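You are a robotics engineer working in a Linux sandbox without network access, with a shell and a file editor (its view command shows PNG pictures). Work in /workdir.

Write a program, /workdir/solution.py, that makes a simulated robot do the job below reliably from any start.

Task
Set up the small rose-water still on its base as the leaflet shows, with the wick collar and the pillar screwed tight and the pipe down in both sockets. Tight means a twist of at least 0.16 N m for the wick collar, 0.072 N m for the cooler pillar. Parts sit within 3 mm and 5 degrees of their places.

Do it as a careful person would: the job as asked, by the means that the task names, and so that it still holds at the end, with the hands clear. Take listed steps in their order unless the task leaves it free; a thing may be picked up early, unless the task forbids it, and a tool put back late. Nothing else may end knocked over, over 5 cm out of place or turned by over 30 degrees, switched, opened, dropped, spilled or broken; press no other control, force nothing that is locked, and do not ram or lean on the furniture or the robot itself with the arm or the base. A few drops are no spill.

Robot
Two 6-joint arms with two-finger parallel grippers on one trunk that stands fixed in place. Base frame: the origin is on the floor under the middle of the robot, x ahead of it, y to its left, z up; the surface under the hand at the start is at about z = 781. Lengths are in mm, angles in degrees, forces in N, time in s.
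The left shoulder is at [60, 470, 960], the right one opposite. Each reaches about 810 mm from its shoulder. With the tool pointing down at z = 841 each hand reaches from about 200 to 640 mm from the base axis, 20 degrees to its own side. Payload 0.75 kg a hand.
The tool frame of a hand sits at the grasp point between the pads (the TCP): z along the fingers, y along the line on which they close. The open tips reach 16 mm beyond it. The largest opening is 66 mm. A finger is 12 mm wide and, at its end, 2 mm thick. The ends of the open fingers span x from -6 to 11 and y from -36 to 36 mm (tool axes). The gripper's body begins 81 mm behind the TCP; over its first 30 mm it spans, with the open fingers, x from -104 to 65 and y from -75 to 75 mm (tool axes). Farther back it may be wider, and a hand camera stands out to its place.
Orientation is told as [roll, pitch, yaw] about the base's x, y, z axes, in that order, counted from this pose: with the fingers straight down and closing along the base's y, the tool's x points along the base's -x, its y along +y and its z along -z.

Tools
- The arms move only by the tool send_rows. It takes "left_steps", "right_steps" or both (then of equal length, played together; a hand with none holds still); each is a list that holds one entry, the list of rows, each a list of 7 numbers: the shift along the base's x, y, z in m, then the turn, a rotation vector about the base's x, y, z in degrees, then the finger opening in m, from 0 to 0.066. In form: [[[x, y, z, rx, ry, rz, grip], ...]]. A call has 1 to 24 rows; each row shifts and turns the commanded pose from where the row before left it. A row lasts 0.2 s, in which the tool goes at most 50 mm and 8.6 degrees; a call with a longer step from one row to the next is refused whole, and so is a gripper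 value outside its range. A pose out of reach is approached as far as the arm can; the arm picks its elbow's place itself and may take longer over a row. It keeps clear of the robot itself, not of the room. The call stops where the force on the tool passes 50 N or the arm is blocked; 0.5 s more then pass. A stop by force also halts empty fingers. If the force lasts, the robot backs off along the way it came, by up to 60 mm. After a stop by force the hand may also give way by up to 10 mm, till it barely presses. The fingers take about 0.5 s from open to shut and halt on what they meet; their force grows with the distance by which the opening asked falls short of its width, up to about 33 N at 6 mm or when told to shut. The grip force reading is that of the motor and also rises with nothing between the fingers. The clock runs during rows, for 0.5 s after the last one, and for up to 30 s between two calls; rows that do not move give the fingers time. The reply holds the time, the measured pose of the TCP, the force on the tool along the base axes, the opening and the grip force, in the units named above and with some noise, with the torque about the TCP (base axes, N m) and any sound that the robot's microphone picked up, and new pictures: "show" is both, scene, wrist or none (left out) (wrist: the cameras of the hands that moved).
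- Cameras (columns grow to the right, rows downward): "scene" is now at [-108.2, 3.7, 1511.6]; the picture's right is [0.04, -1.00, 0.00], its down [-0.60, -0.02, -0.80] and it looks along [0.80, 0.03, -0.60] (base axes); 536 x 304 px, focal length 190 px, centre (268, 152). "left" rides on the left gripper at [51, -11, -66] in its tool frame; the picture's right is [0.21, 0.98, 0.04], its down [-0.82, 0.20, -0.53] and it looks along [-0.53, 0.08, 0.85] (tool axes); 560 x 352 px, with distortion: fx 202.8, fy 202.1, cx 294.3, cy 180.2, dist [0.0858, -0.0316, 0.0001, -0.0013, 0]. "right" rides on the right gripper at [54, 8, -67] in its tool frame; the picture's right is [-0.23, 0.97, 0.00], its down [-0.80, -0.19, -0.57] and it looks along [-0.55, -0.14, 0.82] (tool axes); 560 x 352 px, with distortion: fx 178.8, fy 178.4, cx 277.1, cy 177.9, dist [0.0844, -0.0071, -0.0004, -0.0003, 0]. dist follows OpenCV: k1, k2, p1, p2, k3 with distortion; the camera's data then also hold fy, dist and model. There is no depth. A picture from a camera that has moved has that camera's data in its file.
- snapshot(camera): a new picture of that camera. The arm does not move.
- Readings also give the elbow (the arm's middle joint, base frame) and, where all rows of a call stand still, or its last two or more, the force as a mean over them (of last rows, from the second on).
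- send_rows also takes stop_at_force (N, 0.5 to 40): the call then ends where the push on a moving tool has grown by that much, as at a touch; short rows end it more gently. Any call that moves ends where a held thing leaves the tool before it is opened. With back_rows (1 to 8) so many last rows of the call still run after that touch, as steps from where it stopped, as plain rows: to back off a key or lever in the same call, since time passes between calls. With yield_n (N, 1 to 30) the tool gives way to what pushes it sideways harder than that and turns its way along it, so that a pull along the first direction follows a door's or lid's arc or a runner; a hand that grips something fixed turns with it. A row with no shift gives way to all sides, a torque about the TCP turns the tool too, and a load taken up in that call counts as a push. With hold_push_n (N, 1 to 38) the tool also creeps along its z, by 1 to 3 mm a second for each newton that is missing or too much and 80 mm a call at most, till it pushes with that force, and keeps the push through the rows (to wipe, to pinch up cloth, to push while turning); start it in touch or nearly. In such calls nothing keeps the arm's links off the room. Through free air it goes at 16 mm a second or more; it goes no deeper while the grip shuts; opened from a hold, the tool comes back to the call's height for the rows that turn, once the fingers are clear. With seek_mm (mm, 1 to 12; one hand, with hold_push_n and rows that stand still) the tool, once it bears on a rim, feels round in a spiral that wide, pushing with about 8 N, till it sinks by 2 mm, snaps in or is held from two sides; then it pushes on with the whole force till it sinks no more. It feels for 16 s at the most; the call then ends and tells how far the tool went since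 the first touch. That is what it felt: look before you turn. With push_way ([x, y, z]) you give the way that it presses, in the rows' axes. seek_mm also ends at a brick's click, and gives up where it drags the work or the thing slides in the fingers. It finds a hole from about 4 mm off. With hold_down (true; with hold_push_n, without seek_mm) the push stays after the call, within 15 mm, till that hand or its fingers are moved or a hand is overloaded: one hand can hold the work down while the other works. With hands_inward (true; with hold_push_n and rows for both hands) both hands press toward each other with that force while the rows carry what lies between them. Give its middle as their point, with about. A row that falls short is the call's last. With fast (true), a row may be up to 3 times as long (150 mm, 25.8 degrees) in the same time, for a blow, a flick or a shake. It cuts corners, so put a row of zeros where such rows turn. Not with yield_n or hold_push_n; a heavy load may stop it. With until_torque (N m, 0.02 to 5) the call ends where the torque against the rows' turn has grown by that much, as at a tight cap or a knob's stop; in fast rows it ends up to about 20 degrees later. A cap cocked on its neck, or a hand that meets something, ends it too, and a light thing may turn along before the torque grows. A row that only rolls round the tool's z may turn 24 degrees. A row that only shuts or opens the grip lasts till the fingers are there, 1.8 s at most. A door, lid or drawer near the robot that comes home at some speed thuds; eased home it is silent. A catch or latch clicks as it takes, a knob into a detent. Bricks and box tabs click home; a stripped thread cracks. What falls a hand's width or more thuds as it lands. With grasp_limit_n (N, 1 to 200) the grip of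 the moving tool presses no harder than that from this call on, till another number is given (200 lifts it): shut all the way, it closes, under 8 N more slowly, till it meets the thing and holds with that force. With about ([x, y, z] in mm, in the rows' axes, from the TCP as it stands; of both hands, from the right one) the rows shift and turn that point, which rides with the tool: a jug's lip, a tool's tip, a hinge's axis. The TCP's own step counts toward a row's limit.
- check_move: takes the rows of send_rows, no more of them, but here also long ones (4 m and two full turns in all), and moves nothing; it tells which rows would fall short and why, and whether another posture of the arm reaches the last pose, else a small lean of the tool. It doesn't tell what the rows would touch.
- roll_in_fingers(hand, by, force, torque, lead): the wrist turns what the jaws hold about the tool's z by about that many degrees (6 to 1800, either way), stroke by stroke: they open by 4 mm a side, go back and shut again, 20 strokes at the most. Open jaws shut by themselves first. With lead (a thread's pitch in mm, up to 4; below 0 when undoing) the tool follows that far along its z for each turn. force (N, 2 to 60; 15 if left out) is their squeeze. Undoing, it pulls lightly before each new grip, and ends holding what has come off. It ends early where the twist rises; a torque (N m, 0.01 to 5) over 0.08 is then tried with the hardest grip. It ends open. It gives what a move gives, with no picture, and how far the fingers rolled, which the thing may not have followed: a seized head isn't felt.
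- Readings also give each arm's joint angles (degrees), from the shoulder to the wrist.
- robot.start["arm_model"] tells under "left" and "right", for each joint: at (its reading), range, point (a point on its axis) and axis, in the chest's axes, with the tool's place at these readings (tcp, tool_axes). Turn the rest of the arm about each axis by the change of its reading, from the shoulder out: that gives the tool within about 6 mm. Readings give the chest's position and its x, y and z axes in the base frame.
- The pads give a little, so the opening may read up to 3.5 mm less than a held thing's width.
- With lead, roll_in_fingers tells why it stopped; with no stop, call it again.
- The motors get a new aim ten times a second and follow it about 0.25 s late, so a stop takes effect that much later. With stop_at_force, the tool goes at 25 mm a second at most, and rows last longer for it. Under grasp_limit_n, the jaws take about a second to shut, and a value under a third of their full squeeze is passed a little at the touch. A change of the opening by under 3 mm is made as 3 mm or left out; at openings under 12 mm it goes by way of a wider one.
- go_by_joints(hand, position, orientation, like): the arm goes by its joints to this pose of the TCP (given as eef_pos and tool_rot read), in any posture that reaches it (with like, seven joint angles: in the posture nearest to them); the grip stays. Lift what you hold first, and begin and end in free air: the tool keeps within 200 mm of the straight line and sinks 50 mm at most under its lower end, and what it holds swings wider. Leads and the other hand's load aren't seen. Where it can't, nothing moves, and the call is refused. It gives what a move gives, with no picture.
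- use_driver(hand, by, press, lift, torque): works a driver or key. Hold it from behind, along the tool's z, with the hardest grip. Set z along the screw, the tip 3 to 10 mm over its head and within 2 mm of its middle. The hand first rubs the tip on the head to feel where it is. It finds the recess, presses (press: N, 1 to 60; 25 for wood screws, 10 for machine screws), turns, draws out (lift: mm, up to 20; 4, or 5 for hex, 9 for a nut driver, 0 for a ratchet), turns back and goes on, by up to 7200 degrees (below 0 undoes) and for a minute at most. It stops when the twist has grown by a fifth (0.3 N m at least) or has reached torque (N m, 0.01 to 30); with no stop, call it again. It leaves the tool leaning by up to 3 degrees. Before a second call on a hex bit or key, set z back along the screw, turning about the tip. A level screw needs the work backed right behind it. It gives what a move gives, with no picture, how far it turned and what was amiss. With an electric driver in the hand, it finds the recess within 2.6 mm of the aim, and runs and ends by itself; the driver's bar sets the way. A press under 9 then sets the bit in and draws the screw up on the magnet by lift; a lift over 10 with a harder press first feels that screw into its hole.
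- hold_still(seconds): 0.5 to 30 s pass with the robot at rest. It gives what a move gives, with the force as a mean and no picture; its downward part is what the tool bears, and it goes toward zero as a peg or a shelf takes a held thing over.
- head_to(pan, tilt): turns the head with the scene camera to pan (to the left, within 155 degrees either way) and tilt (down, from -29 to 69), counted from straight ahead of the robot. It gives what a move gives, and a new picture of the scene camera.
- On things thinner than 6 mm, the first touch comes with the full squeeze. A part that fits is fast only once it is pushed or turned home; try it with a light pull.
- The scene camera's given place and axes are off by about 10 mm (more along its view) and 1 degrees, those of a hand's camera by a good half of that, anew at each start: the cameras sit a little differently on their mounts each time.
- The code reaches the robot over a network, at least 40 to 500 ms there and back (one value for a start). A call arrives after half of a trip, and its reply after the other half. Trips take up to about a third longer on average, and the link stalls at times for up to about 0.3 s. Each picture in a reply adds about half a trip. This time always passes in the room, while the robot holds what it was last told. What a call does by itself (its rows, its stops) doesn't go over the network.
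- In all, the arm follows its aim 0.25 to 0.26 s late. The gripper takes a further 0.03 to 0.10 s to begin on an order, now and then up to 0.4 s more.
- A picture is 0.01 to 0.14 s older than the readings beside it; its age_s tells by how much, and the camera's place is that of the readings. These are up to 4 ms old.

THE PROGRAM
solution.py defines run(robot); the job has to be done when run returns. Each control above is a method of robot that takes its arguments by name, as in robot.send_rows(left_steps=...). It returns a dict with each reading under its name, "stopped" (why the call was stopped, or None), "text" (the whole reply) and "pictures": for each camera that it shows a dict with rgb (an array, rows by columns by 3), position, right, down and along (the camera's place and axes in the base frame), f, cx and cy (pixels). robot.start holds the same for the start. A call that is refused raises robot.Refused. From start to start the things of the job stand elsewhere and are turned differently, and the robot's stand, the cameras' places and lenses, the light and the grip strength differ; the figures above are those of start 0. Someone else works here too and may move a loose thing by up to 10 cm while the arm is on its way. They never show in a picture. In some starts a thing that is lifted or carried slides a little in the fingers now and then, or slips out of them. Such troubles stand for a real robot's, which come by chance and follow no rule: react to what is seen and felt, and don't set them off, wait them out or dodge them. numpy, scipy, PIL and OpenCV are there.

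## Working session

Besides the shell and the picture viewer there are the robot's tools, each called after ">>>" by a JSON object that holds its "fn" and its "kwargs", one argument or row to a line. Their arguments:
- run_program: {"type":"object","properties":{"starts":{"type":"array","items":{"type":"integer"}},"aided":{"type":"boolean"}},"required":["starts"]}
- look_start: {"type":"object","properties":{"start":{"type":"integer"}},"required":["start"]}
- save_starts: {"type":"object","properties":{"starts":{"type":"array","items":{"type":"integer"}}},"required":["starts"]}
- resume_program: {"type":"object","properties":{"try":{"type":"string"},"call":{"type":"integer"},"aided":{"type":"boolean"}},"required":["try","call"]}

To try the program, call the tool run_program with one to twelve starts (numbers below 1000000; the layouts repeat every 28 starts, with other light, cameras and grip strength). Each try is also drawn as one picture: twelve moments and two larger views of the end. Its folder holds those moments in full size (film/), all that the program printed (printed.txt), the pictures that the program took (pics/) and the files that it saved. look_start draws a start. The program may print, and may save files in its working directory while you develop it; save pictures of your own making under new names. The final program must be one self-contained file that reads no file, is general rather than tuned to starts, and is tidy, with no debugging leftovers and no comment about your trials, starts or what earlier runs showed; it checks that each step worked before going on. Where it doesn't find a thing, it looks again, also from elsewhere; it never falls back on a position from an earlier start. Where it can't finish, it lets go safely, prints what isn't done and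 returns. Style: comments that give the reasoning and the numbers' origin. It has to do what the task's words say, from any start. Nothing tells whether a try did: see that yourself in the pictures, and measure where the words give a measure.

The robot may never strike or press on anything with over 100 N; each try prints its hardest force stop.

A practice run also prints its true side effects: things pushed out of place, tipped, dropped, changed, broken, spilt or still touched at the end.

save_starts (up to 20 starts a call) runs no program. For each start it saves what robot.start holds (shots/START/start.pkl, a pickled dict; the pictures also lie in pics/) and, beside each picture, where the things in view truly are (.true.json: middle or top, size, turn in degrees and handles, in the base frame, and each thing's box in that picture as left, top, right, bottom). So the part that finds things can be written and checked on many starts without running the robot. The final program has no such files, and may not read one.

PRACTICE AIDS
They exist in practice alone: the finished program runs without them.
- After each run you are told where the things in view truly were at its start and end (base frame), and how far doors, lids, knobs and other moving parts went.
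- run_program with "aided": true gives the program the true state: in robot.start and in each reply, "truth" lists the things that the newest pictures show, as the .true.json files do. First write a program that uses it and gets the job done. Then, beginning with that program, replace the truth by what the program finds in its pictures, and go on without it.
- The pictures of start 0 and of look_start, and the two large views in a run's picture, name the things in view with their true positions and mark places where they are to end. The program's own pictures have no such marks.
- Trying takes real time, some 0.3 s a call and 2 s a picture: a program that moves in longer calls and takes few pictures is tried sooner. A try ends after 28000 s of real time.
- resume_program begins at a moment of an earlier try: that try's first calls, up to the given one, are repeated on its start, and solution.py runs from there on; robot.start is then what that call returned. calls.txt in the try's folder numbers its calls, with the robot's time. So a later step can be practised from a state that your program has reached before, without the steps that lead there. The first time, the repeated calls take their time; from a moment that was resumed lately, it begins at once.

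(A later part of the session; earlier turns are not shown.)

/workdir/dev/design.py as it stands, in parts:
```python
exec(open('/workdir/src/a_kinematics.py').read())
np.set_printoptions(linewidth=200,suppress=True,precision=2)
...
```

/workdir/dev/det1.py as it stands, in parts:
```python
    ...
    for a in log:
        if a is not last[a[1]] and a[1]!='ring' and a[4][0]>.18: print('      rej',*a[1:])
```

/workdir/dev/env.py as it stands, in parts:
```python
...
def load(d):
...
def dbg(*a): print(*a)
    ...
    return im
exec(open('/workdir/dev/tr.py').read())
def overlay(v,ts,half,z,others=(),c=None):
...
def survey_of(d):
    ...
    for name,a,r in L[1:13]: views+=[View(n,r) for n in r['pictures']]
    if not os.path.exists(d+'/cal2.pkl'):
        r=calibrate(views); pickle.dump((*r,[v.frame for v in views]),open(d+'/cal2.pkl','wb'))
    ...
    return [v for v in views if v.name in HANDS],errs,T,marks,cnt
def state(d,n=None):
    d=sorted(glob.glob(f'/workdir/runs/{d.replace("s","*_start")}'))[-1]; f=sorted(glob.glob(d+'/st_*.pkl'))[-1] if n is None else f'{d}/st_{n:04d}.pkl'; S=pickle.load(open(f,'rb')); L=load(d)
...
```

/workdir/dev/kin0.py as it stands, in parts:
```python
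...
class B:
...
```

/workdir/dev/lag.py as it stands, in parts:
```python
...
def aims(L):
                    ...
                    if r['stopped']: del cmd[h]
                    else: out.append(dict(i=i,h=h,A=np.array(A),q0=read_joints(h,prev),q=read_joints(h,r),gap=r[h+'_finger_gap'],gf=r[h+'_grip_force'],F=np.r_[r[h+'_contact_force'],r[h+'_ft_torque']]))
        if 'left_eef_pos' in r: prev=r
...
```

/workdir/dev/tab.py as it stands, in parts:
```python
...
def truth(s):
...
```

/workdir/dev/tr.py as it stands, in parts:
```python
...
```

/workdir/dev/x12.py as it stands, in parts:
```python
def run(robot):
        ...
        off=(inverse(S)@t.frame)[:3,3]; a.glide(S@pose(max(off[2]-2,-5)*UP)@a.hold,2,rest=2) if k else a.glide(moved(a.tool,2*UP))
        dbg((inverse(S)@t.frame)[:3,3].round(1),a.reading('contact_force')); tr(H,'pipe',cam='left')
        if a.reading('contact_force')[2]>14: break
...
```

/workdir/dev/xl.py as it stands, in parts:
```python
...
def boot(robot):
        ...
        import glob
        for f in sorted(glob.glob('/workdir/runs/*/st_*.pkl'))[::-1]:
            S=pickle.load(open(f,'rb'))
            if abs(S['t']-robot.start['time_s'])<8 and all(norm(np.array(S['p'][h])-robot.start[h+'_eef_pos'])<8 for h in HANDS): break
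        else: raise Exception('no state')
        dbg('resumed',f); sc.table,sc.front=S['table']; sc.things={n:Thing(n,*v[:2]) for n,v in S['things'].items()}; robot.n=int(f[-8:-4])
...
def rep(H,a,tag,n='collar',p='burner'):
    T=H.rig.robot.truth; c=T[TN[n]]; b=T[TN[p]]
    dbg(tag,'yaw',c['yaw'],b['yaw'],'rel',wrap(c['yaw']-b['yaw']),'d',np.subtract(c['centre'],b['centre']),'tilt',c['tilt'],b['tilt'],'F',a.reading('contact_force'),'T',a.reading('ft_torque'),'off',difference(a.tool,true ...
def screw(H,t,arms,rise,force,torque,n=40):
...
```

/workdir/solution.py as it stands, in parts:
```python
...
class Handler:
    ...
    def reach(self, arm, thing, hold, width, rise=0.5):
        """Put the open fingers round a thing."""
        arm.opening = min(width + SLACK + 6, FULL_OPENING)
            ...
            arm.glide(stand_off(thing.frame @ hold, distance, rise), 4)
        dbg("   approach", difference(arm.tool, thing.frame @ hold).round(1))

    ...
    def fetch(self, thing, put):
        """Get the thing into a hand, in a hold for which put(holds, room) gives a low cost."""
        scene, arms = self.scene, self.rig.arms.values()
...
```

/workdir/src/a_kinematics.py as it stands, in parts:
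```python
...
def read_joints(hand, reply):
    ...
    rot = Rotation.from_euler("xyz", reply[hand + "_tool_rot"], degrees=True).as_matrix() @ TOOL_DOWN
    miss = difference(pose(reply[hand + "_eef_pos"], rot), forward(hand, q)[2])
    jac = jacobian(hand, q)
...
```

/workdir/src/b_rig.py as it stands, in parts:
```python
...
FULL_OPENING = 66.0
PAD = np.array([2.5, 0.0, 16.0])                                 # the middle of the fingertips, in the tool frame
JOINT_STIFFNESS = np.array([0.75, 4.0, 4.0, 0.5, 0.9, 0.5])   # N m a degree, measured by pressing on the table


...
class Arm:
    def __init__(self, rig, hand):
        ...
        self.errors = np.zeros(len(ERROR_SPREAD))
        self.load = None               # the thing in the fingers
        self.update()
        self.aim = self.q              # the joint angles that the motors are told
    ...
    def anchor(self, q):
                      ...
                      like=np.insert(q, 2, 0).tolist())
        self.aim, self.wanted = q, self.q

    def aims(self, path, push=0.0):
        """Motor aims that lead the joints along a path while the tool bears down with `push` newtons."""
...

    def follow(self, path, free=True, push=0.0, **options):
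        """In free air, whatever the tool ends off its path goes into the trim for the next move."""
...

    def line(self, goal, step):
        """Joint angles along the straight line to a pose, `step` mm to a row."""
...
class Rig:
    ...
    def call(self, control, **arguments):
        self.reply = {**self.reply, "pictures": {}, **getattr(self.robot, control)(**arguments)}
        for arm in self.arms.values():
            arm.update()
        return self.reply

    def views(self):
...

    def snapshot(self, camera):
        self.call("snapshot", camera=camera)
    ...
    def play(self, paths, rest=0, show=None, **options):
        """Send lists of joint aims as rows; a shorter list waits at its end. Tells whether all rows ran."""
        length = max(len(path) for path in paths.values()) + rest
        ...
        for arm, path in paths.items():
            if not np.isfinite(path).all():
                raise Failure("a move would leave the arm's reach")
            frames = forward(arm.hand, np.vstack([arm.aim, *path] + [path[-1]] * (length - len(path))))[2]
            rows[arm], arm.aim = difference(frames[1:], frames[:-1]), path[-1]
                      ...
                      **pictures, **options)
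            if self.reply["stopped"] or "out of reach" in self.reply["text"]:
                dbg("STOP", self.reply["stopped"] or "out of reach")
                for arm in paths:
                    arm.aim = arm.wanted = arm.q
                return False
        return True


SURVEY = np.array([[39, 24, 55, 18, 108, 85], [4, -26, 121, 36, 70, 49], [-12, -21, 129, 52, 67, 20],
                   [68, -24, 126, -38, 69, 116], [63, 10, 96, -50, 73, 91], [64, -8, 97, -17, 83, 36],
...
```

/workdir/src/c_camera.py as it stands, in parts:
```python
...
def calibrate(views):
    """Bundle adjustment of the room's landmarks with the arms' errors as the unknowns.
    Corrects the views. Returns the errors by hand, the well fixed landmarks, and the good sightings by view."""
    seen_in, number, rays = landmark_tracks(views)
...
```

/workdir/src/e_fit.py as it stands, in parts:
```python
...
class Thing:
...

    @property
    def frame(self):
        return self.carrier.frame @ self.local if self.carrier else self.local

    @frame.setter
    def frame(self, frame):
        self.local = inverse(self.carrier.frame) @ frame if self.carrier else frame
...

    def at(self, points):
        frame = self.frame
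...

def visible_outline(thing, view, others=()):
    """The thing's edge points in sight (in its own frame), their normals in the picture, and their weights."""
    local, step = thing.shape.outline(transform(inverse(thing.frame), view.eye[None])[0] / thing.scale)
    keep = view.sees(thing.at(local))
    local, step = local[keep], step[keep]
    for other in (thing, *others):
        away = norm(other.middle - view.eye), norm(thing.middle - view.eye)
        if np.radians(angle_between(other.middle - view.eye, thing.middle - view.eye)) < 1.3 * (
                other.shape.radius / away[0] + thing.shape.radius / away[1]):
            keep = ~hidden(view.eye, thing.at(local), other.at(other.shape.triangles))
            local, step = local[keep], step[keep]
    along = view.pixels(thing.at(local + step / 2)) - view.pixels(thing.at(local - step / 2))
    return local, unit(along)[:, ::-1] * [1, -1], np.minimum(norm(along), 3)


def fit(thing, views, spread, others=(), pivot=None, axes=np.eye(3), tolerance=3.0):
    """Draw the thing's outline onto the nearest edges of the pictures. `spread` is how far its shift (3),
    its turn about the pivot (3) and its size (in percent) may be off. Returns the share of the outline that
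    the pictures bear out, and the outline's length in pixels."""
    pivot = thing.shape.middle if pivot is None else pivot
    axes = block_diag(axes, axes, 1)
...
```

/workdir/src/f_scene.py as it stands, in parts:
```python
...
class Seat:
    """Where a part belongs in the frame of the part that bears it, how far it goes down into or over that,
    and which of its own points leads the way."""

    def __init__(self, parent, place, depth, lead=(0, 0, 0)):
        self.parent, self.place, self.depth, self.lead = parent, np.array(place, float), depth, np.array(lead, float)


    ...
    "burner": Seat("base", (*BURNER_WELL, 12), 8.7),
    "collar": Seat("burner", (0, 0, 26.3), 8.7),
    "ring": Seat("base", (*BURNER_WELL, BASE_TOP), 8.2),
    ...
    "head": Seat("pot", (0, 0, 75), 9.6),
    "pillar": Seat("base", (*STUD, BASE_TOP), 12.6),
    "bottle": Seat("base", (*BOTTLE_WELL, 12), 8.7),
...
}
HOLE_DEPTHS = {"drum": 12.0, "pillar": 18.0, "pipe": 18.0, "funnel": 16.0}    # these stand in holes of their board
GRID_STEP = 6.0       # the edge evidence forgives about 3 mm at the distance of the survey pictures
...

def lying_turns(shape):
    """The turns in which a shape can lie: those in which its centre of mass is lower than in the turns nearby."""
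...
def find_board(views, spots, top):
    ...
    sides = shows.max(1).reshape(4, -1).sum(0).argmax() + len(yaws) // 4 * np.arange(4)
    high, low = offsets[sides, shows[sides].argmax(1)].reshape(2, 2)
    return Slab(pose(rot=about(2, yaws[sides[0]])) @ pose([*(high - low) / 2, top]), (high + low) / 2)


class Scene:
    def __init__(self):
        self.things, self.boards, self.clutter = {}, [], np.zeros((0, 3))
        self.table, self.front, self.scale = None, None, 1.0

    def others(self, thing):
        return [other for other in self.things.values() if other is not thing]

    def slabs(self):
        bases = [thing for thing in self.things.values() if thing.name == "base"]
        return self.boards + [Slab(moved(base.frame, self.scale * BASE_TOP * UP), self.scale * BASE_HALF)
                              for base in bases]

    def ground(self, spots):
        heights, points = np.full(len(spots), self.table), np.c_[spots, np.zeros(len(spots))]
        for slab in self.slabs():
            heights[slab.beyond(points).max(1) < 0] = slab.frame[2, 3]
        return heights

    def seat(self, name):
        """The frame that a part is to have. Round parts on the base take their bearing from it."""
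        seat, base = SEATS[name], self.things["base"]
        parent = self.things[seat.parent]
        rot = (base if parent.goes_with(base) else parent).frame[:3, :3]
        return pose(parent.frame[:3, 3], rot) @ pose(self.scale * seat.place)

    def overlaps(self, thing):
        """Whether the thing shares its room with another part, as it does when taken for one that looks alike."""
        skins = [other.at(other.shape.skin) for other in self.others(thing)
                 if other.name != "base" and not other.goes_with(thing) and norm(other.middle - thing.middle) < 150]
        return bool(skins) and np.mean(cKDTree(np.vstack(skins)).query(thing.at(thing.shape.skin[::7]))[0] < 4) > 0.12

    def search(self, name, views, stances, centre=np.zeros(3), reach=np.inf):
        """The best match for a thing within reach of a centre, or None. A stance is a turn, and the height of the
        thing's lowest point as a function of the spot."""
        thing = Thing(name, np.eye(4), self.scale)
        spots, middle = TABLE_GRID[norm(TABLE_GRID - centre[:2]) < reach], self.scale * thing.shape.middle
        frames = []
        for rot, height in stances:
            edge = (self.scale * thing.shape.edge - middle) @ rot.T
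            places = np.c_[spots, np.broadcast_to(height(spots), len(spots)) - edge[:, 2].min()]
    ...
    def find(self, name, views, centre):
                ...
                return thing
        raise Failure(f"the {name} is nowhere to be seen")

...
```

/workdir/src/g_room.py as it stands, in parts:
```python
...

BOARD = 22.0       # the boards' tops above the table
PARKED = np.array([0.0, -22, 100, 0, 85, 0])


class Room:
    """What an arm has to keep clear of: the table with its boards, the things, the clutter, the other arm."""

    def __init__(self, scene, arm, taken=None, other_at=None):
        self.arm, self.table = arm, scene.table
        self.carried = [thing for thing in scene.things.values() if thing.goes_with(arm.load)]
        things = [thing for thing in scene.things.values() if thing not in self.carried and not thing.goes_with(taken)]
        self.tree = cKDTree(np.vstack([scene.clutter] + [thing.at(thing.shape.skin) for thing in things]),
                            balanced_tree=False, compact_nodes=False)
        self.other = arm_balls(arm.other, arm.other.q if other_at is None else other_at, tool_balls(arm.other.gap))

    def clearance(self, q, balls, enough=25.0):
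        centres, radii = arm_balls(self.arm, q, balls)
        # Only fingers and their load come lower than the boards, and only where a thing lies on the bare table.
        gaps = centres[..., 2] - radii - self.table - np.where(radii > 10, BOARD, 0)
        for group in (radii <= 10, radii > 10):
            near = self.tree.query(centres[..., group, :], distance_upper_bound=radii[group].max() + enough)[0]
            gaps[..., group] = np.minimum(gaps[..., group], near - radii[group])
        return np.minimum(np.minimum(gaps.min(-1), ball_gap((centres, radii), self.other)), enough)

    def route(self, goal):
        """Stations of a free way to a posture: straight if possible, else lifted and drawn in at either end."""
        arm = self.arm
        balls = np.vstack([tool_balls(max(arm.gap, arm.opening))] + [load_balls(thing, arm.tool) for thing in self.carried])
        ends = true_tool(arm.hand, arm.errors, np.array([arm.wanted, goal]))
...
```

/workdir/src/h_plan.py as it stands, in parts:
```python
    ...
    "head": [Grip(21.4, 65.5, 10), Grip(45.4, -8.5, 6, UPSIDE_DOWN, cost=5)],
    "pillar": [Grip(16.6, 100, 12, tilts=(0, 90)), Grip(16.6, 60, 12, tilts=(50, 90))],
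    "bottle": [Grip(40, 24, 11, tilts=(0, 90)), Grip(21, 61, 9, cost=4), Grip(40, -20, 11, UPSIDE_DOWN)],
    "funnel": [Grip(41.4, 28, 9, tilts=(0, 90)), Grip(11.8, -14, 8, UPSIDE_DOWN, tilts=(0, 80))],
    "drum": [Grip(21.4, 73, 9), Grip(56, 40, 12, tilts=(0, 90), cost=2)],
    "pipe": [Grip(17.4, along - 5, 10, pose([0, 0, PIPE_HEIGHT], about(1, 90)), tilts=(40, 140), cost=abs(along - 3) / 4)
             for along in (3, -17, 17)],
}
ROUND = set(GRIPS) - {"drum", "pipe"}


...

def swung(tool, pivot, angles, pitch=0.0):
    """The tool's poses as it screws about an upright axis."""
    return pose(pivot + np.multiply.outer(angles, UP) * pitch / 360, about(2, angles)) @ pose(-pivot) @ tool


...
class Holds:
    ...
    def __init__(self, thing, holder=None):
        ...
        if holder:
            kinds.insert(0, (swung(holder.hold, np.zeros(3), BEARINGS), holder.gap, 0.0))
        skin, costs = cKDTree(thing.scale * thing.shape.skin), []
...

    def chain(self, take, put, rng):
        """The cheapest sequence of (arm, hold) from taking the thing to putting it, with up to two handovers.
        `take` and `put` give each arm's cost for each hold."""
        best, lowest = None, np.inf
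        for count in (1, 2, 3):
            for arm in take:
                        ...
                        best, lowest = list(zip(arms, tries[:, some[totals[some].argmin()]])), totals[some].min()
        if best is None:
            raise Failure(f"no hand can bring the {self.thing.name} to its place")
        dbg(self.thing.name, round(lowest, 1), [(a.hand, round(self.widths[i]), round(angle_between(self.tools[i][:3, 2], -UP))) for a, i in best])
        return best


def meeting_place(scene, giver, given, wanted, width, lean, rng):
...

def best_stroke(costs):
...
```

View /workdir/start0/pics/000_scene.png

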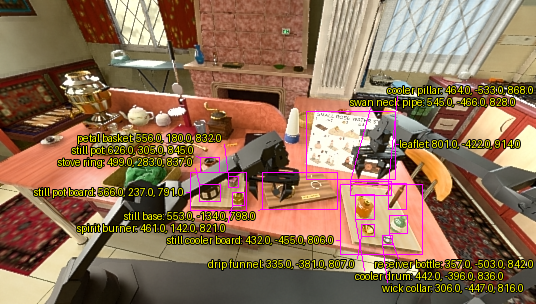

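```bash
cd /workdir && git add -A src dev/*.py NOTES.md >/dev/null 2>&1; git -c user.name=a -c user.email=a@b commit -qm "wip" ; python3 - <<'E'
import re
p='/workdir/src/e_fit.py'; s=open(p).read()
old=s[s.index("def visible_outline"):s.index("def fit(")]
new='''def visible_outline(thing, view, others=()):
    """The edge points in sight of a thing and of what rides on it (in its own frame), their normals in the
    picture, and their lengths in pixels."""
    ends = []
    for member in (member for member in (thing, *others) if member.goes_with(thing)):
        local, step = member.shape.outline(transform(inverse(member.frame), view.eye[None])[0] / member.scale)
        pairs = member.at(np.stack([local - step / 2, local + step / 2], 1))[view.sees(member.at(local))]
        for other in (thing, *others):
            ways = other.middle - view.eye, member.middle - view.eye
            if np.radians(angle_between(*ways)) < 1.3 * (other.shape.radius / norm(ways[0])
                                                         + member.shape.radius / norm(ways[1])):
                pairs = pairs[~hidden(view.eye, pairs.mean(1), other.at(other.shape.triangles))]
        ends.append(pairs)
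    ends = np.vstack(ends)
    along = view.pixels(ends[:, 1]) - view.pixels(ends[:, 0])
    return (transform(inverse(thing.frame), ends.mean(1)) / thing.scale, unit(along)[:, ::-1] * [1, -1],
            np.minimum(norm(along), 3))


'''
s=s.replace(old,new); open(p,'w').write(s)

p='/workdir/src/f_scene.py'; s=open(p).read()
old=s[s.index("class Scene:"):]
new='''class Scene:
    def __init__(self):
        self.things, self.lost, self.boards, self.clutter = {}, set(), [], np.zeros((0, 3))
        self.table, self.front, self.scale = None, None, 1.0

    def others(self, thing):
        """All other things whose places are known."""
        return [other for other in self.things.values()
                if other is not thing and not any(other.goes_with(lost) for lost in self.lost - {thing})]

    def slabs(self):
        base = self.things["base"]
        return self.boards + [Slab(moved(base.frame, self.scale * BASE_TOP * UP), self.scale * BASE_HALF)]

    def ground(self, spots):
        heights, points = np.full(len(spots), self.table), np.c_[spots, np.zeros(len(spots))]
        for slab in self.slabs():
            heights[slab.beyond(points).max(1) < 0] = slab.frame[2, 3]
        return heights

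    def seat(self, name):
        """The frame that a part is to have. Round parts on the base take their bearing from it."""
        seat, base = SEATS[name], self.things["base"]
        parent = self.things[seat.parent]
        place, rot = parent.frame[:3, 3], (base if parent.goes_with(base) else parent).frame[:3, :3]
        if name == "pipe" and self.seated("drum"):
            first, second = self.things["head"].at(72 * UP), self.things["drum"].at(78 * UP)      # in the sockets
            return pose([*(first + second)[:2] / 2, base.at(seat.place)[2]], about(2, heading(second - first)))
        return pose(place, rot) @ pose(self.scale * seat.place)

    def seated(self, name):
        return self.things[name].carrier is self.things[SEATS[name].parent]

    def misfit(self, name):
        """How far a part is beside its seat, above it, and turned from it."""
        thing, lead = self.things[name], self.scale * SEATS[name].lead
        frame = pose(-lead) @ inverse(self.seat(name)) @ thing.frame @ pose(lead)
        angle = angle_between(frame[:3, 2], UP) if thing.shape.round else norm(turn_vector(frame[:3, :3]))
        return norm(frame[:2, 3]), frame[2, 3], angle

    def settle(self, name):
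        """Note whether a part is in its seat, going by where it was last seen."""
        beside, above, angle = self.misfit(name)
        home = beside < 4 and -4 < above < 3 + SEATS[name].thread and angle < 6
        self.things[name].ride_on(self.things[SEATS[name].parent] if home else None)
        return home

    def overlaps(self, thing):
        """Whether the thing shares its room with another part, as it does when taken for one that looks alike."""
        skins = [other.at(other.shape.skin) for other in self.others(thing)
                 if other.name != "base" and not other.goes_with(thing) and norm(other.middle - thing.middle) < 150]
        return bool(skins) and np.mean(cKDTree(np.vstack(skins)).query(thing.at(thing.shape.skin[::7]))[0] < 4) > 0.12

    def search(self, thing, views, turns, spots, heights):
        """Put a thing where it matches best, in one of these turns with any yaw, and with its lowest point at the
        height given for the spot. Tells whether that match is a sure one."""
        middle, frames = thing.scale * thing.shape.middle, []
        for rot in turns:
            edge = (thing.scale * thing.shape.edge - middle) @ rot.T
            places = np.c_[spots, np.broadcast_to(heights, len(spots)) - edge[:, 2].min()]
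            any_yaw = thing.shape.round and abs(rot[2, 2]) > 0.99
            for yaw in [0] if any_yaw else np.arange(0, 360, np.degrees(1.5 * GRID_STEP / norm(edge[:, :2]).max())):
                frames.append(likeliest(thing, pose(places, about(2, yaw) @ rot) @ pose(-middle), views,
                                        3 + 40 // len(views), len(spots) // (15 if any_yaw else 100)))
        frames = likeliest(thing, likeliest(thing, np.vstack(frames), views, 20, 600), views, 64, 600)
        found = []
        while len(frames) and len(found) < 6:
            thing.frame = frames[0]
            lean = 0 if thing.frame[2, 2] > 0.99 else 8
            shake(thing, views, [4, 4, 3, lean, lean, 300 / thing.shape.radius], tries=200)
            if not thing.shape.round:
                thing.frame = likeliest(thing, thing.frame @ pose(rot=about(2, np.arange(0, 360, 3))), views, 64, 1)[0]
            shake(thing, views, [2, 2, 2, lean, lean, 150 / thing.shape.radius], tries=200)
            found.append(thing.frame)
            frames = frames[(norm((frames - frames[0])[:, :3] @ [*middle, 1]) > 20)
                            | (angle_between(frames[:, :3, 2], frames[0, :3, 2]) > 35)]
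        for frame in likeliest(thing, np.array(found), views, 64, 6):
            thing.frame, lean = frame, 0 if frame[2, 2] > 0.99 else 4
            share = fit(thing, views, [2, 2, 2, lean, lean, 3, 0], self.others(thing))[0]
            dbg("   found?", thing.name, thing.middle.round(), angle_between(thing.frame[:3, 2], UP).round(), likeness(thing, thing.frame[None], views).round(2), round(share, 2), self.overlaps(thing))
            if share > SURE and likeness(thing, thing.frame[None], views) > 0.2 and not self.overlaps(thing):
                return True
        return False

    def find(self, thing, views):
        """Look all over the table for a thing, however it may stand or lie."""
        self.lost.add(thing)
        heights = self.table if thing.name == "base" else self.ground(TABLE_GRID)
        turns = [np.eye(3)] + (lying_turns(thing.shape) if thing.name != "base" else [])
        found = []
        for turns, depth in [(turns, 0)] + [([np.eye(3)], HOLE_DEPTHS.get(thing.name))] * (thing.name in HOLE_DEPTHS):
            if self.search(thing, views, turns, TABLE_GRID, heights - depth):
                found.append(thing.frame)
        if found:
            thing.frame = likeliest(thing, np.array(found), views, 64, 1)[0]
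            self.lost.remove(thing)

    def explore(self, views, landmarks):
        """Find the table's height, the size of the kit, the boards and the parts on them."""
        self.things = {name: Thing(name, np.eye(4)) for name in ("base", *SEATS)}
        self.lost, self.boards = set(self.things.values()), []
        # Most landmarks lie on the table or on the boards. The table is near 781, give or take 1 cm for the
        # robot's stand and as much for the calibration.
        levels = np.arange(758.0, 805)
        heights = landmarks[norm(landmarks[:, :2] - [450, 0]) < 550, 2] - levels[:, None]
        self.table = levels[sum(np.exp(-((heights - top) / 3) ** 2) for top in (0, BASE_TOP, BOARD_TOP)).sum(1).argmax()]
        base = self.things["base"]
        for base.scale in (1.0, 0.97, 1.03):
            if self.search(base, views, [np.eye(3)], spots_near([530, 0], 260), self.table):
                break
        else:
            raise Failure("the base is nowhere to be seen")
        for _ in range(2):
            fit(base, views, [2, 2, 3, 0, 0, 2, 3])
        self.table, self.scale = base.frame[2, 3], base.scale
        self.lost.remove(base)
        for thing in self.lost:
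            thing.scale = self.scale
        for group in (("pot", "ring", "head", "burner", "basket"), ("pillar", "bottle", "drum", "pipe", "collar")):
            places = []
            for thing in map(self.things.get, group):
                spots = spots_near(np.mean(places, 0), 260) if places else TABLE_GRID
                if self.search(thing, views, [np.eye(3)], spots, self.table + BOARD_TOP - HOLE_DEPTHS.get(thing.name, 0)):
                    self.lost.remove(thing)
                    places.append(thing.frame[:3, 3])
            if len(places) < 3:
                raise Failure(f"the board of the {group[0]} is nowhere to be seen")
            self.boards.append(find_board(views, np.array(places), self.table + self.scale * BOARD_TOP))
        pipe = self.things["pipe"]
        pipe.frame = likeliest(Thing("pipe ends", pipe.frame, self.scale), pipe.frame @ pose(rot=about(2, [0, 180])),
                               views, 64, 1)[0]
        for thing in [thing for thing in self.things.values() if thing in self.lost]:
            self.find(thing, views)
        self.front = min(thing.middle[0] for thing in self.others(None))
        skins = cKDTree(np.vstack([thing.at(thing.shape.skin) for thing in self.others(None)]))
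        landmarks = landmarks[(landmarks[:, 2] > self.table + 35) & (skins.query(landmarks)[0] > 30)]
        # A lone landmark in the air is a false match.
        self.clutter = landmarks[(norm(landmarks - landmarks[:, None]) < 45).sum(1) >= 3]
'''
s=s.replace(old,new)
s=s.replace('''    def __init__(self, parent, place, depth, lead=(0, 0, 0)):
        self.parent, self.place, self.depth, self.lead = parent, np.array(place, float), depth, np.array(lead, float)
''','''    def __init__(self, parent, place, depth, lead=(0, 0, 0), thread=0.0, pitch=0.0, torque=0.0):
        self.parent, self.place, self.depth, self.lead = parent, np.array(place, float), depth, np.array(lead, float)
        self.thread, self.pitch, self.torque = thread, pitch, torque
''')
s=s.replace('''and which of its own points leads the way."""''','''and which of its own points leads the way. A screwed part goes the last `thread` mm by turning."""''')
s=s.replace('Seat("burner", (0, 0, 26.3), 8.7)','Seat("burner", (0, 0, 26.3), 8.7, thread=6.7, pitch=2.0, torque=0.16)')
s=s.replace('Seat("base", (*STUD, BASE_TOP), 12.6)','Seat("base", (*STUD, BASE_TOP), 12.6, thread=4.1, pitch=1.0, torque=0.072)')
s=s.replace('''def lying_turns(shape):''','''def spots_near(centre, reach):
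    return TABLE_GRID[norm(TABLE_GRID - centre[:2]) < reach]


def lying_turns(shape):''')
open(p,'w').write(s)
E
cd dev; sed -i "s/if a is not last\[a\[1\]\] and a\[1\]!='ring' and a\[4\]\[0\]>.18/if a is not last[a[1]] and a[4][0]>.18/" det1.py; (python3 det1.py 022s10 007s2 007s0 007s1 > o1.txt 2>&1 & python3 det1.py 007s3 007s4 022s7 > o2.txt 2>&1; wait); cat o1.txt o2.txt
```

```text
022s10 32 s scale 1.017 1.016 tries 18 boards [array([315., 245.]), array([297., 236.])] [[244.0, 314.0], [235.0, 293.0]] clutter 237
    bas 0mm 0.37/0.78 1d; bur 5mm 0.39/0.62; col 6mm 0.40/0.58; rin 6mm 0.42/0.79; pot 7mm 0.35/0.75; bas 6mm 0.41/0.71; hea 5mm 0.41/0.61; pil 8mm 0.38/0.67; bot 8mm 0.43/0.66; fun 5mm 0.15/0.27; dru 5mm 0.43/0.64 1d; pip 6mm 0.29/0.61 1d;
      rej funnel [ 343. -120.  797.] 0.0 [0.46] 0.74 False
      rej funnel [441. 429. 805.] 0.0 [0.24] 0.54 True
      rej funnel [ 446. -301.  795.] 0.0 [0.23] 0.63 True
007s2 31 s scale 0.985 0.984 tries 15 boards [array([328., 247.]), array([286., 228.])] [[248.0, 296.0], [228.0, 285.0]] clutter 311
    bas 0mm 0.35/0.78 1d; bur 3mm 0.28/0.53; col 3mm 0.36/0.60; rin 3mm 0.41/0.68; pot 2mm 0.29/0.54; bas 2mm 0.36/0.57; hea 3mm 0.25/0.51; pil 2mm 0.36/0.61; bot 3mm 0.41/0.66; fun 2mm 0.20/0.36; dru 4mm 0.42/0.63 1d; pip 2mm 0.30/0.66 0d;
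      rej funnel [ 427. -248.  794.] 61.0 [0.39] 0.58 False
      rej funnel [397. 263. 799.] 0.0 [0.25] 0.64 True
      rej funnel [ 535. -324.  812.] 0.0 [0.23] 0.38 True
007s0 28 s scale 1.03 1.028 tries 13 boards [array([294., 224.]), array([244., 299.])] [[223.0, 290.0], [238.0, 297.0]] clutter 245
    bas 0mm 0.31/0.74 1d; bur 1mm 0.38/0.62; col 4mm 0.40/0.70; rin 2mm 0.43/0.78; pot 2mm 0.33/0.61; bas 1mm 0.34/0.62; hea 2mm 0.33/0.58; pil 4mm 0.41/0.67; bot 4mm 0.37/0.68; fun 3mm 0.49/0.87; dru 3mm 0.43/0.65 0d; pip 3mm 0.34/0.69 0d;
      rej funnel [ 338. -391.  816.] 57.0 [0.27] 0.47 False
007s1 26 s scale 0.967 0.965 tries 13 boards [array([318., 239.]), array([279., 227.])] [[239.0, 316.0], [223.0, 279.0]] clutter 253
    bas 0mm 0.29/0.69 1d; bur 3mm 0.35/0.61; col 4mm 0.40/0.59; rin 4mm 0.32/0.74; pot 3mm 0.39/0.69; bas 2mm 0.37/0.62; hea 2mm 0.35/0.63; pil 3mm 0.34/0.67; bot 3mm 0.41/0.63; fun 3mm 0.27/0.44; dru 2mm 0.42/0.66 1d; pip 2mm 0.31/0.68 0d;
      rej funnel [ 362. -302.  804.] 0.0 [0.5] 0.8 False
007s3 30 s scale 0.998 0.997 tries 18 boards [array([282., 258.]), array([290., 231.])] [[258.0, 281.0], [230.0, 288.0]] clutter 240
    bas 0mm 0.37/0.84 0d; bur 1mm 0.37/0.64; col 1mm 0.39/0.63; rin 1mm 0.31/0.77; pot 1mm 0.39/0.66; bas 1mm 0.35/0.60; hea 1mm 0.30/0.53; pil 1mm 0.40/0.72; bot 1mm 0.40/0.65; fun 1mm 0.16/0.28; dru 1mm 0.44/0.66 0d; pip 1mm 0.29/0.66 0d;
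      rej funnel [ 339. -229.  801.] 62.0 [0.37] 0.69 False
      rej funnel [404. 315. 819.] 0.0 [0.29] 0.61 True
      rej funnel [333. 317. 814.] 0.0 [0.19] 0.47 True
007s4 30 s scale 0.983 0.984 tries 14 boards [array([247., 296.]), array([229., 286.])] [[242.0, 294.0], [227.0, 284.0]] clutter 288
    bas 0mm 0.36/0.76 0d; bur 1mm 0.32/0.53; col 2mm 0.32/0.52; rin 2mm 0.44/0.72; pot 1mm 0.41/0.67; bas 0mm 0.40/0.62; hea 2mm 0.43/0.71; pil 3mm 0.39/0.64; bot 2mm 0.37/0.60; fun 1mm 0.34/0.52; dru 2mm 0.43/0.60 1d; pip 2mm 0.38/0.67 1d;
      rej funnel [ 292. -354.  797.] 0.0 [0.42] 0.71 False
      rej funnel [ 555. -336.  804.] 0.0 [0.23] 0.49 True
022s7 30 s scale 1.015 1.016 tries 14 boards [array([294., 248.]), array([293., 237.])] [[246.0, 292.0], [235.0, 293.0]] clutter 257
    bas 0mm 0.39/0.85 0d; bur 2mm 0.39/0.65; col 3mm 0.38/0.61; rin 1mm 0.47/0.80; pot 1mm 0.36/0.67; bas 1mm 0.35/0.62; hea 1mm 0.38/0.63; pil 2mm 0.40/0.68; bot 2mm 0.42/0.71; fun 2mm 0.49/0.81; dru 2mm 0.45/0.71 0d; pip 2mm 0.31/0.69 0d;
      rej funnel [465. 267. 814.] 0.0 [0.31] 0.71 True
      rej funnel [ 383. -275.  808.] 37.0 [0.34] 0.56 Falsebash: git: command not found
```

```bash
cd /workdir && cp -r src old/src2 && python3 - <<'E'
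p='/workdir/src/f_scene.py'; s=open(p).read()
s=s.replace('''    high, low = offsets[sides, shows[sides].argmax(1)].reshape(2, 2)
''','''    # Of several clear edges the nearest is the board's own.
    clear = np.minimum(shows[sides], 0.6 * shows[sides].max(1, keepdims=True))
    high, low = offsets[sides, clear.argmax(1)].reshape(2, 2) + 2
''')
s=s.replace('''    def ground(self, spots):
        heights, points = np.full(len(spots), self.table), np.c_[spots, np.zeros(len(spots))]
        for slab in self.slabs():
            heights[slab.beyond(points).max(1) < 0] = slab.frame[2, 3]
        return heights
''','''    def ground(self, spots, margin=0.0):
        """The points of the table or the slabs at these spots, with the slabs made larger by a margin."""
        points = np.c_[spots, np.full(len(spots), self.table)]
        for slab in self.slabs():
            points[slab.beyond(points)[:, :2].max(1) < margin, 2] = slab.frame[2, 3]
        return points
''')
s=s.replace('''    def search(self, thing, views, turns, spots, heights):
        """Put a thing where it matches best, in one of these turns with any yaw, and with its lowest point at the
        height given for the spot. Tells whether that match is a sure one."""''','''    def search(self, thing, views, spots, turns=(np.eye(3),)):
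        """Put a thing where it matches best, resting on one of these spots in one of these turns with any yaw.
        Tells whether that match is a sure one."""''')
s=s.replace("places = np.c_[spots, np.broadcast_to(heights, len(spots)) - edge[:, 2].min()]","places = spots - edge[:, 2].min() * UP")
old=s[s.index('        heights = self.table if thing.name == "base"'):s.index("        if found:")]
s=s.replace(old,'''        trials = [(spots_near(thing.middle, 260, self.table), [np.eye(3)])]
        if thing.name != "base":
            spots = np.unique(np.vstack([self.ground(TABLE_GRID, margin) for margin in (-15, 15)]), axis=0)
            trials = [(spots, [np.eye(3), *lying_turns(thing.shape)])]
            if thing.name in HOLE_DEPTHS:
                trials.append((spots[spots[:, 2] > self.table] - HOLE_DEPTHS[thing.name] * UP, [np.eye(3)]))
        found = [thing.frame for spots, turns in trials if self.search(thing, views, spots, turns)]
''')
s=s.replace('''def spots_near(centre, reach):
    return TABLE_GRID[norm(TABLE_GRID - centre[:2]) < reach]''','''def spots_near(centre, reach, height):
    return np.insert(TABLE_GRID[norm(TABLE_GRID - centre[:2]) < reach], 2, height, axis=1)''')
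s=s.replace("self.search(base, views, [np.eye(3)], spots_near([530, 0], 260), self.table)","self.search(base, views, spots_near([530, 0], 260, self.table))")
s=s.replace('''                spots = spots_near(np.mean(places, 0), 260) if places else TABLE_GRID
                if self.search(thing, views, [np.eye(3)], spots, self.table + BOARD_TOP - HOLE_DEPTHS.get(thing.name, 0)):
''','''                height = self.table + BOARD_TOP - HOLE_DEPTHS.get(thing.name, 0)
                area = (np.mean(places, 0), 260) if places else (base.middle, 700)
                if self.search(thing, views, spots_near(*area, height)):
''')
open(p,'w').write(s)

p='/workdir/src/g_room.py'; s=open(p).read()
old=s[s.index("BOARD = 22.0"):s.index("    def route(")]
s=s.replace(old,'''PARKED = np.array([0.0, -22, 100, 0, 85, 0])
CLUTTER_SIZE = 22.0       # how far a foreign thing is taken to reach beyond the landmarks on it


class Room:
    """What an arm has to keep clear of: the table with its boards, the things, the clutter, the other arm."""

    def __init__(self, scene, arm, taken=None, other_at=None):
        self.arm, self.table, self.slabs = arm, scene.table, scene.slabs()
        self.carried = [thing for thing in scene.others(None) if thing.goes_with(arm)]
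        skins = [thing.at(thing.shape.skin) for thing in scene.others(None)
                 if thing not in self.carried and not thing.goes_with(taken)]
        self.trees = [(cKDTree(np.vstack(skins), balanced_tree=False, compact_nodes=False), 0.0),
                      (cKDTree(scene.clutter), CLUTTER_SIZE)]
        self.other = arm_balls(arm.other, arm.other.q if other_at is None else other_at, tool_balls(arm.other.gap))

    def distance(self, points, enough):
        return np.min([points[..., 2] - self.table] + [slab.distance(points) for slab in self.slabs]
                      + [tree.query(points, distance_upper_bound=enough + size)[0] - size for tree, size in self.trees], 0)

    def clearance(self, q, balls, enough=25.0):
        centres, radii = arm_balls(self.arm, q, balls)
        gaps = [(self.distance(centres[..., group, :], radii[group].max() + enough) - radii[group]).min(-1)
                for group in (radii <= 10, radii > 10)]
        return np.minimum(np.min(gaps + [ball_gap((centres, radii), self.other)], 0), enough)

''')
open(p,'w').write(s)
E
cat > dev/feas3.py <<'E'
from env import *
from tab import truth
import env
class Rb: pass
def world(s):
    T=truth(s); rb=Rb(); rb.start=pickle.load(open(f'../shots/{s}/start.pkl','rb')); rig=Rig(rb); sc=Scene(); sc.things={n:tthing(n,T) for n in TN if TN[n] in T}; sc.table=float(T['still base']['foot_top_z'][0]); sc.scale=sc.things['base'].scale
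    sc.boards=[Slab(pose([*T[n]['centre'][:2],sc.table+22],about(2,T[n]['yaw'])),np.array(T[n]['size'][:2])/2) for n in('still pot board','still cooler board') if n in T]
    sc.front=min(t.middle[0] for t in sc.things.values())
    for a in rig.arms.values(): a.q=a.aim=a.wanted=PARKED; a.tool=forward(a.hand,PARKED)[2]
    return rig,sc
E
cd dev; python3 - <<'E'
from env import *
for n in SEATS: print(n,[(round(float(angle_between(r[:,2],UP))),round(float(heading(r[2])))) for r in lying_turns(SHAPES[n])])
from tab import truth
for s in range(28):
    T=truth(s); l=T.get('leaflet'); b=T['still base']
    print(s,b['centre'][:2],l and (l['centre'],l['size'],l['yaw'],l['tilt']),end=' | ') if s%3==0 else None
views,errs,T,m,cnt=survey_of('007s0'); sc=Scene(); import env; env.dbg=lambda *a:0; sc.explore(views,m)
im=np.zeros((450,800,3),np.uint8)
P=lambda p:(int(400-p[1]/2),int(550-p[0]/2))
for p in sc.clutter: cv2.circle(im,P(p),2,(0,int(min(255,(p[2]-sc.table))),255),-1)
for t in sc.things.values():
    for p in t.at(t.shape.edge[::5]): cv2.circle(im,P(p),0,(255,255,255),-1)
for s in sc.slabs(): cv2.polylines(im,[np.array([P(p) for p in transform(s.frame,np.c_[np.array([[1,1],[1,-1],[-1,-1],[-1,1]])*s.half,np.zeros(4)])])],1,(0,255,0))
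for p in m[np.abs(m[:,2]-sc.table)<4]: cv2.circle(im,P(p),1,(255,100,0),-1)
cv2.line(im,P((250,800)),P((250,-800)),(90,90,90))
cv2.imwrite('m1.png',im)
E
```

```text
burner [(90, 180), (141, 180), (180, 180)]
collar [(90, 180), (132, 180), (180, 180)]
ring [(90, 180), (180, 180)]
pot [(81, 180), (120, 180), (180, 180)]
basket [(84, 180), (123, 180), (180, 180)]
head [(69, 180), (120, 180), (180, 180)]
pillar [(90, 180)]
bottle [(90, 180), (180, 180)]
funnel [(63, 180), (180, 180)]
drum [(90, -20), (30, -50), (30, -130), (90, -160)]
pipe [(87, 90), (87, -90)]
0 [553.0, -134.0] ([801.0, -422.0, 914.0], [420.0, 193.0, 265.0], -103.0, 0) | 3 [518.0, 74.0] None | 6 [566.0, -28.0] None | 9 [588.0, 7.0] None | 12 [581.0, -40.0] None | 15 [534.0, -13.0] None | 18 [466.0, 12.0] None | 21 [478.0, -86.0] None | 24 [510.0, -21.0] None | 27 [502.0, 45.0] None | 
```

View /workdir/dev/m1.png

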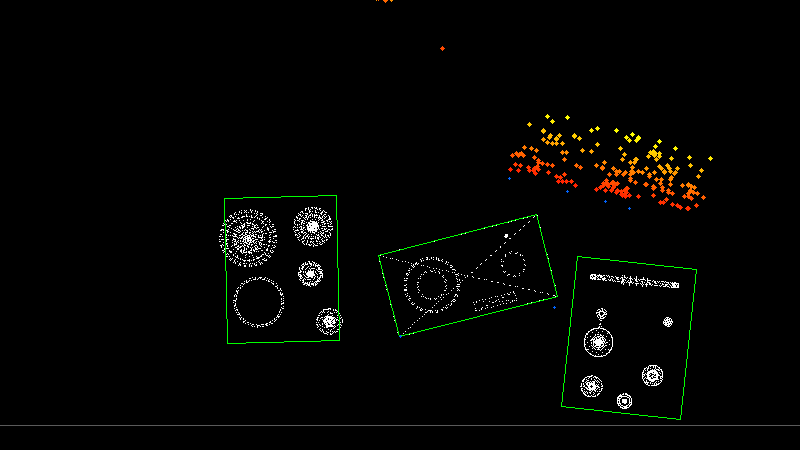

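```bash
cd /workdir && python3 - <<'E'
p='/workdir/src/b_rig.py'; s=open(p).read()
s=s.replace('''        self.load = None               # the thing in the fingers
''','''        self.load, self.load_width = None, 0.0    # the thing in the fingers, and their gap on it
        self.adrift = True             # whether `aim` is only a guess, as it is at first and after a stop
''')
s=s.replace('''        self.aim, self.wanted = q, self.q
''','''        self.aim, self.wanted, self.adrift = q, self.q, False
        self.trim *= 0
''')
old=s[s.index("    def follow("):s.index("    def line(")]
s=s.replace(old,'''    def follow(self, path, focus=PAD / 2, **options):
        """Whatever the point `focus` of the tool ends off its path goes into the trim for the next move."""
        self.rig.play({self: self.aims(path)}, **options)
        if focus is not None:
            shift = ((forward(self.hand, self.q)[2] - forward(self.hand, self.wanted)[2]) @ pose(focus))[:3, 3]
            jac = jacobian(self.hand, self.wanted, pose(focus))[:3]
            miss = np.linalg.solve(jac.T @ jac + 0.5 * np.eye(6), jac.T @ shift)
            self.trim = np.clip(self.trim + np.minimum([2 - 2 * self.drag, 2 * self.drag], 1) * miss, -1.5, 1.5)
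            self.wanted = self.wanted + miss

''')
old=s[s.index("    def aims("):s.index("    def follow(")]
s=s.replace(old,'''    def aims(self, path):
        """Motor aims that lead the joints along a path."""
        if not np.isfinite(path).all():
            raise Failure(f"a move would leave the {self.hand} arm's reach")
        # A tiny move is not worth turning the shoulder's friction round.
        rate = [12, 5 * (np.abs(path[:, 1] - self.wanted[1]).max() > 0.25 or self.drag[1] < 1), 5, 0, 0, 0]
        aims = []
        for q in path:
            self.drag = np.clip(self.drag + (q - self.wanted) * rate, 0, 1)
            self.wanted = q
            aims.append(q - self.lag(q))
        return aims

''')
s=s.replace('''JOINT_STIFFNESS = np.array([0.75, 4.0, 4.0, 0.5, 0.9, 0.5])   # N m a degree, measured by pressing on the table
''','').replace("16.0])                                 # the middle","16.0])      # the middle of the")
s=s.replace("of the of the","of the")
s=s.replace('''        self.reply = {**self.reply, "pictures": {}, **getattr(self.robot, control)(**arguments)}
''','''        try:
            self.reply = {**self.reply, "pictures": {}, **getattr(self.robot, control)(**arguments)}
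        except self.robot.Refused as refusal:
            raise Failure(f"{control} was refused: {refusal}") from refusal
''')
s=s.replace('''a shorter list waits at its end. Tells whether all rows ran."""''','''a shorter list waits at its end."""''')
s=s.replace('''            if not np.isfinite(path).all():
                raise Failure("a move would leave the arm's reach")
''','')
old=s[s.index('''                dbg("STOP"'''):]
s=s.replace(old,'''                for arm in paths:
                    arm.aim, arm.wanted, arm.adrift = arm.q, arm.q, True
                raise Failure(f"a move ended early: {self.reply['stopped'] or 'out of reach'}")
            for arm in self.arms.values():
                if arm.load and not arm.still_holds:
                    raise Failure(f"the {arm.load.name} has slipped")
''')
s=s.replace('''    @property
    def other(self):''','''    @property
    def still_holds(self):
        return self.gap > 0.4 * self.load_width

    @property
    def other(self):''')
s=s.replace('''            if self.reply["stopped"] or "out of reach" in self.reply["text"]:
                for arm in paths:
                    arm.aim, arm.wanted, arm.adrift = arm.q, arm.q, True
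                raise Failure(f"a move ended early: {self.reply['stopped'] or 'out of reach'}")
            for arm in self.arms.values():
                if arm.load and not arm.still_holds:
                    raise Failure(f"the {arm.load.name} has slipped")
''','''            if trouble := self.trouble():
                for arm in paths:
                    arm.aim, arm.wanted, arm.adrift = arm.q, arm.q, True
                raise Failure(trouble)

    def trouble(self):
        for arm in self.arms.values():
            if arm.load and not arm.still_holds:
                return f"the {arm.load.name} has slipped out of the fingers"
        if "out of reach" in self.reply["text"]:
            return "a pose was out of reach"
        return self.reply["stopped"]
''')
open(p,'w').write(s)

p='/workdir/src/h_plan.py'; s=open(p).read()
s=s.replace('''    "pillar": [Grip(16.6, 100, 12, tilts=(0, 90)), Grip(16.6, 60, 12, tilts=(50, 90))],''','''    "pillar": [Grip(16.6, 100, 12, tilts=(0, 90)), Grip(16.6, 60, 12, tilts=(50, 90)),
               Grip(16.6, 70, 4, tilts=(50, 120), cost=8)],''')
s=s.replace('''Grip(11.8, -14, 8, UPSIDE_DOWN, tilts=(0, 80))],''','''Grip(11.8, -14, 8, UPSIDE_DOWN, tilts=(0, 80)),
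               Grip(41.4, -39, 6, UPSIDE_DOWN, tilts=(20, 85), cost=5)],''')
s=s.replace('''    "pipe": [Grip(17.4, along - 5, 10, pose([0, 0, PIPE_HEIGHT], about(1, 90)), tilts=(40, 140), cost=abs(along - 3) / 4)
             for along in (3, -17, 17)],
}
ROUND = set(GRIPS) - {"drum", "pipe"}
''','''    "pipe": [Grip(17.4, along - 5, beyond, pose([0, 0, PIPE_HEIGHT], about(1, 90)), tilts=(40, 140), cost=cost)
             for along, beyond, cost in ((3, 10, 0), (-17, 10, 5), (17, 10, 4), (-10, 5, 12), (10, 5, 12))],
}
''')
s=s.replace("def chain(self, take, put, rng):","def chain(self, take, put):").replace("rng.","RANDOM.")
old=s[s.index("def meeting_place"):s.index("def best_stroke")]
s=s.replace(old,'''def meeting_place(scene, thing, hands, lean):
    """A frame in the air for a thing, leaning by `lean` at the most, that suits all (arm, hold, width) of `hands`.
    It is low and well over the table, in case of a slip."""
    count = 20000
    spots = RANDOM.uniform([scene.front, -160, scene.table + 60], [scene.front + 220, 160, scene.table + 350], (count, 3))
    tilts = np.degrees(np.arccos(RANDOM.uniform(np.cos(np.radians(lean)), 1, count)))
    rots = about(2, RANDOM.uniform(0, 360, count)) @ about(1, tilts) @ about(2, RANDOM.uniform(0, 360, count))
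    frames = pose(spots, rots) @ pose(-thing.scale * thing.shape.middle)
    costs = (spots[:, 2] - scene.table) / 50 + tilts / 60 + np.maximum(scene.front + 70 - spots[:, 0], 0) / 20
    some = np.argsort(costs + sum(strain(arm.joints_for(frames @ tool)) for arm, tool, _ in hands))[:800]
    frames, costs = frames[some], costs[some]
    for arm, tool, width in hands:
        room = Room(scene, arm, thing, PARKED)
        costs += tool_costs(room, frames @ tool, width, rise=0)
        alive = np.isfinite(costs)
        if not alive.any():
            raise Failure(f"the hands can meet nowhere with the {thing.name}")
        balls = np.vstack([tool_balls(width), load_balls(thing, thing.frame @ tool)])
        costs[alive] += 40 - room.clearance(arm.joints_for(frames[alive] @ tool), balls, 40)
    dbg("  meet", costs.min().round(1), spots[some][costs.argmin()].round(), tilts[some][costs.argmin()].round())
    return frames[costs.argmin()], costs.min()


def allowed_lean(thing):
    """Vessels with something in them stay about upright."""
    return 35 if thing.name in ("burner", "pot", "basket") and thing.frame[2, 2] > 0.75 else 180


def plan_passage(scene, arms, thing, put):
    """The list of (arm, hold, width) by which a thing gets into a hold for which put(holds, room) gives a low cost."""
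    holder = next((arm for arm in arms if arm.load is thing), None)
    holds = Holds(thing, holder)
    rooms = {arm: Room(scene, arm, thing, PARKED if arm.other.load in (None, thing) else None) for arm in arms}
    if holder:
        take = {arm: np.full(len(holds.cost), np.inf) for arm in arms}
        take[holder][0] = 0
    else:
        take = {arm: holds.costs_at(rooms[arm], thing.frame, 40) for arm in arms}
    put = {arm: put(holds, rooms[arm]) for arm in arms}
    best, lowest = None, np.inf
    for attempt in range(10):
        chain, cost = holds.chain(take, put)
        hands = [(arm, holds.tools[index], holds.widths[index]) for arm, index in chain]
        with suppress(Failure):
            cost += sum(meeting_place(scene, thing, pair, allowed_lean(thing))[1] for pair in zip(hands, hands[1:]))
            if cost < lowest:
                best, lowest = hands, cost
        if len(chain) < 2 or lowest < 30 + 12 * attempt:
            break
        # The next attempt is steered toward other tilts.
        for _, index in chain:
            holds.cost += 3 * (norm(holds.tools[:, 2, :3] - holds.tools[index, 2, :3]) < 0.25)
    if best is None:
        raise Failure(f"no hand can bring the {thing.name} to its place")
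    dbg(thing.name, round(lowest, 1), [(a.hand, round(w), round(angle_between(t[:3, 2], -UP))) for a, t, w in best])
    return best


''')
s=s.replace('''        if best is None:
            raise Failure(f"no hand can bring the {self.thing.name} to its place")
        dbg(self.thing.name, round(lowest, 1), [(a.hand, round(self.widths[i]), round(angle_between(self.tools[i][:3, 2], -UP))) for a, i in best])
        return best
''','''        return best, lowest
''').replace('''        best, lowest = None, np.inf
        for count in (1, 2, 3):''','''        best, lowest = [], np.inf
        for count in (1, 2, 3):''')
open(p,'w').write(s)
p='/workdir/src/a_kinematics.py'; s=open(p).read()
s="from contextlib import suppress\n"+s; open(p,'w').write(s)
E
cat > src/i_handling.py <<'E'
# ======================================================================================
# Handling the parts
# ======================================================================================

class Handler:
    def __init__(self, rig, scene):
        self.rig, self.scene, self.arms = rig, scene, list(rig.arms.values())

    def travel(self, arm, goal):
        """Go by a free way to a pose of the tool, or to a posture."""
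        q = arm.joints_for(goal) if goal.ndim == 2 else goal
        if not np.isfinite(q).all():
            raise Failure(f"a move would leave the {arm.hand} arm's reach")
        if np.abs(q - arm.wanted).max() > 0.1:
            path = arm.sweep(Room(self.scene, arm).route(q), 0.7 if arm.load else 0.9)
            arm.trim *= 0.3
            arm.follow(path, PAD / 2 if goal.ndim == 2 else None, rest=1)
            if arm.adrift:
                arm.anchor(arm.aim)

    def park(self, arm):
        if not arm.load:
            self.travel(arm, PARKED)

    def check(self, thing, view):
        """See a thing where this hand's camera has it, and make sure that it is still there."""
        before = thing.frame
        held = any(thing.goes_with(arm) for arm in self.arms)
        lean = 2.5 if held or before[2, 2] < 0.99 else 0.2
        yaw = 0 if thing.shape.round else 1.5
        spread = np.array([2, 2, 1.5, lean, lean, yaw])
        share, length = match(thing, [view], spread, spread * [5, 5, 3, 4, 4, 3], self.scene.others(thing),
                              axes=before[:3, :3])
        dbg("   check", thing.name, round(share, 2), round(length), difference(thing.frame, before).round(1))
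        if share < (0.6 if held else 0.9) * SURE:
            thing.frame = before
            if length > 60:
                raise Failure(f"the {thing.name} is not where it was")

    def check_load(self, arm, view):
        """See how the load sits in the fingers. It can slide along the pads, and pivot between them."""
        thing, before = arm.load, arm.load.local
        pinch = transform(arm.hold, (PAD - 8 * UP)[None])[0] / thing.scale
        for reach in ([5, 1, 6, 3, 12, 3], [10, 2, 15, 8, 50, 8]):
            share, length = match(thing, [view], [1.0, 0.4, 1.0, 1, 2.5, 1], reach, self.scene.others(thing), pinch,
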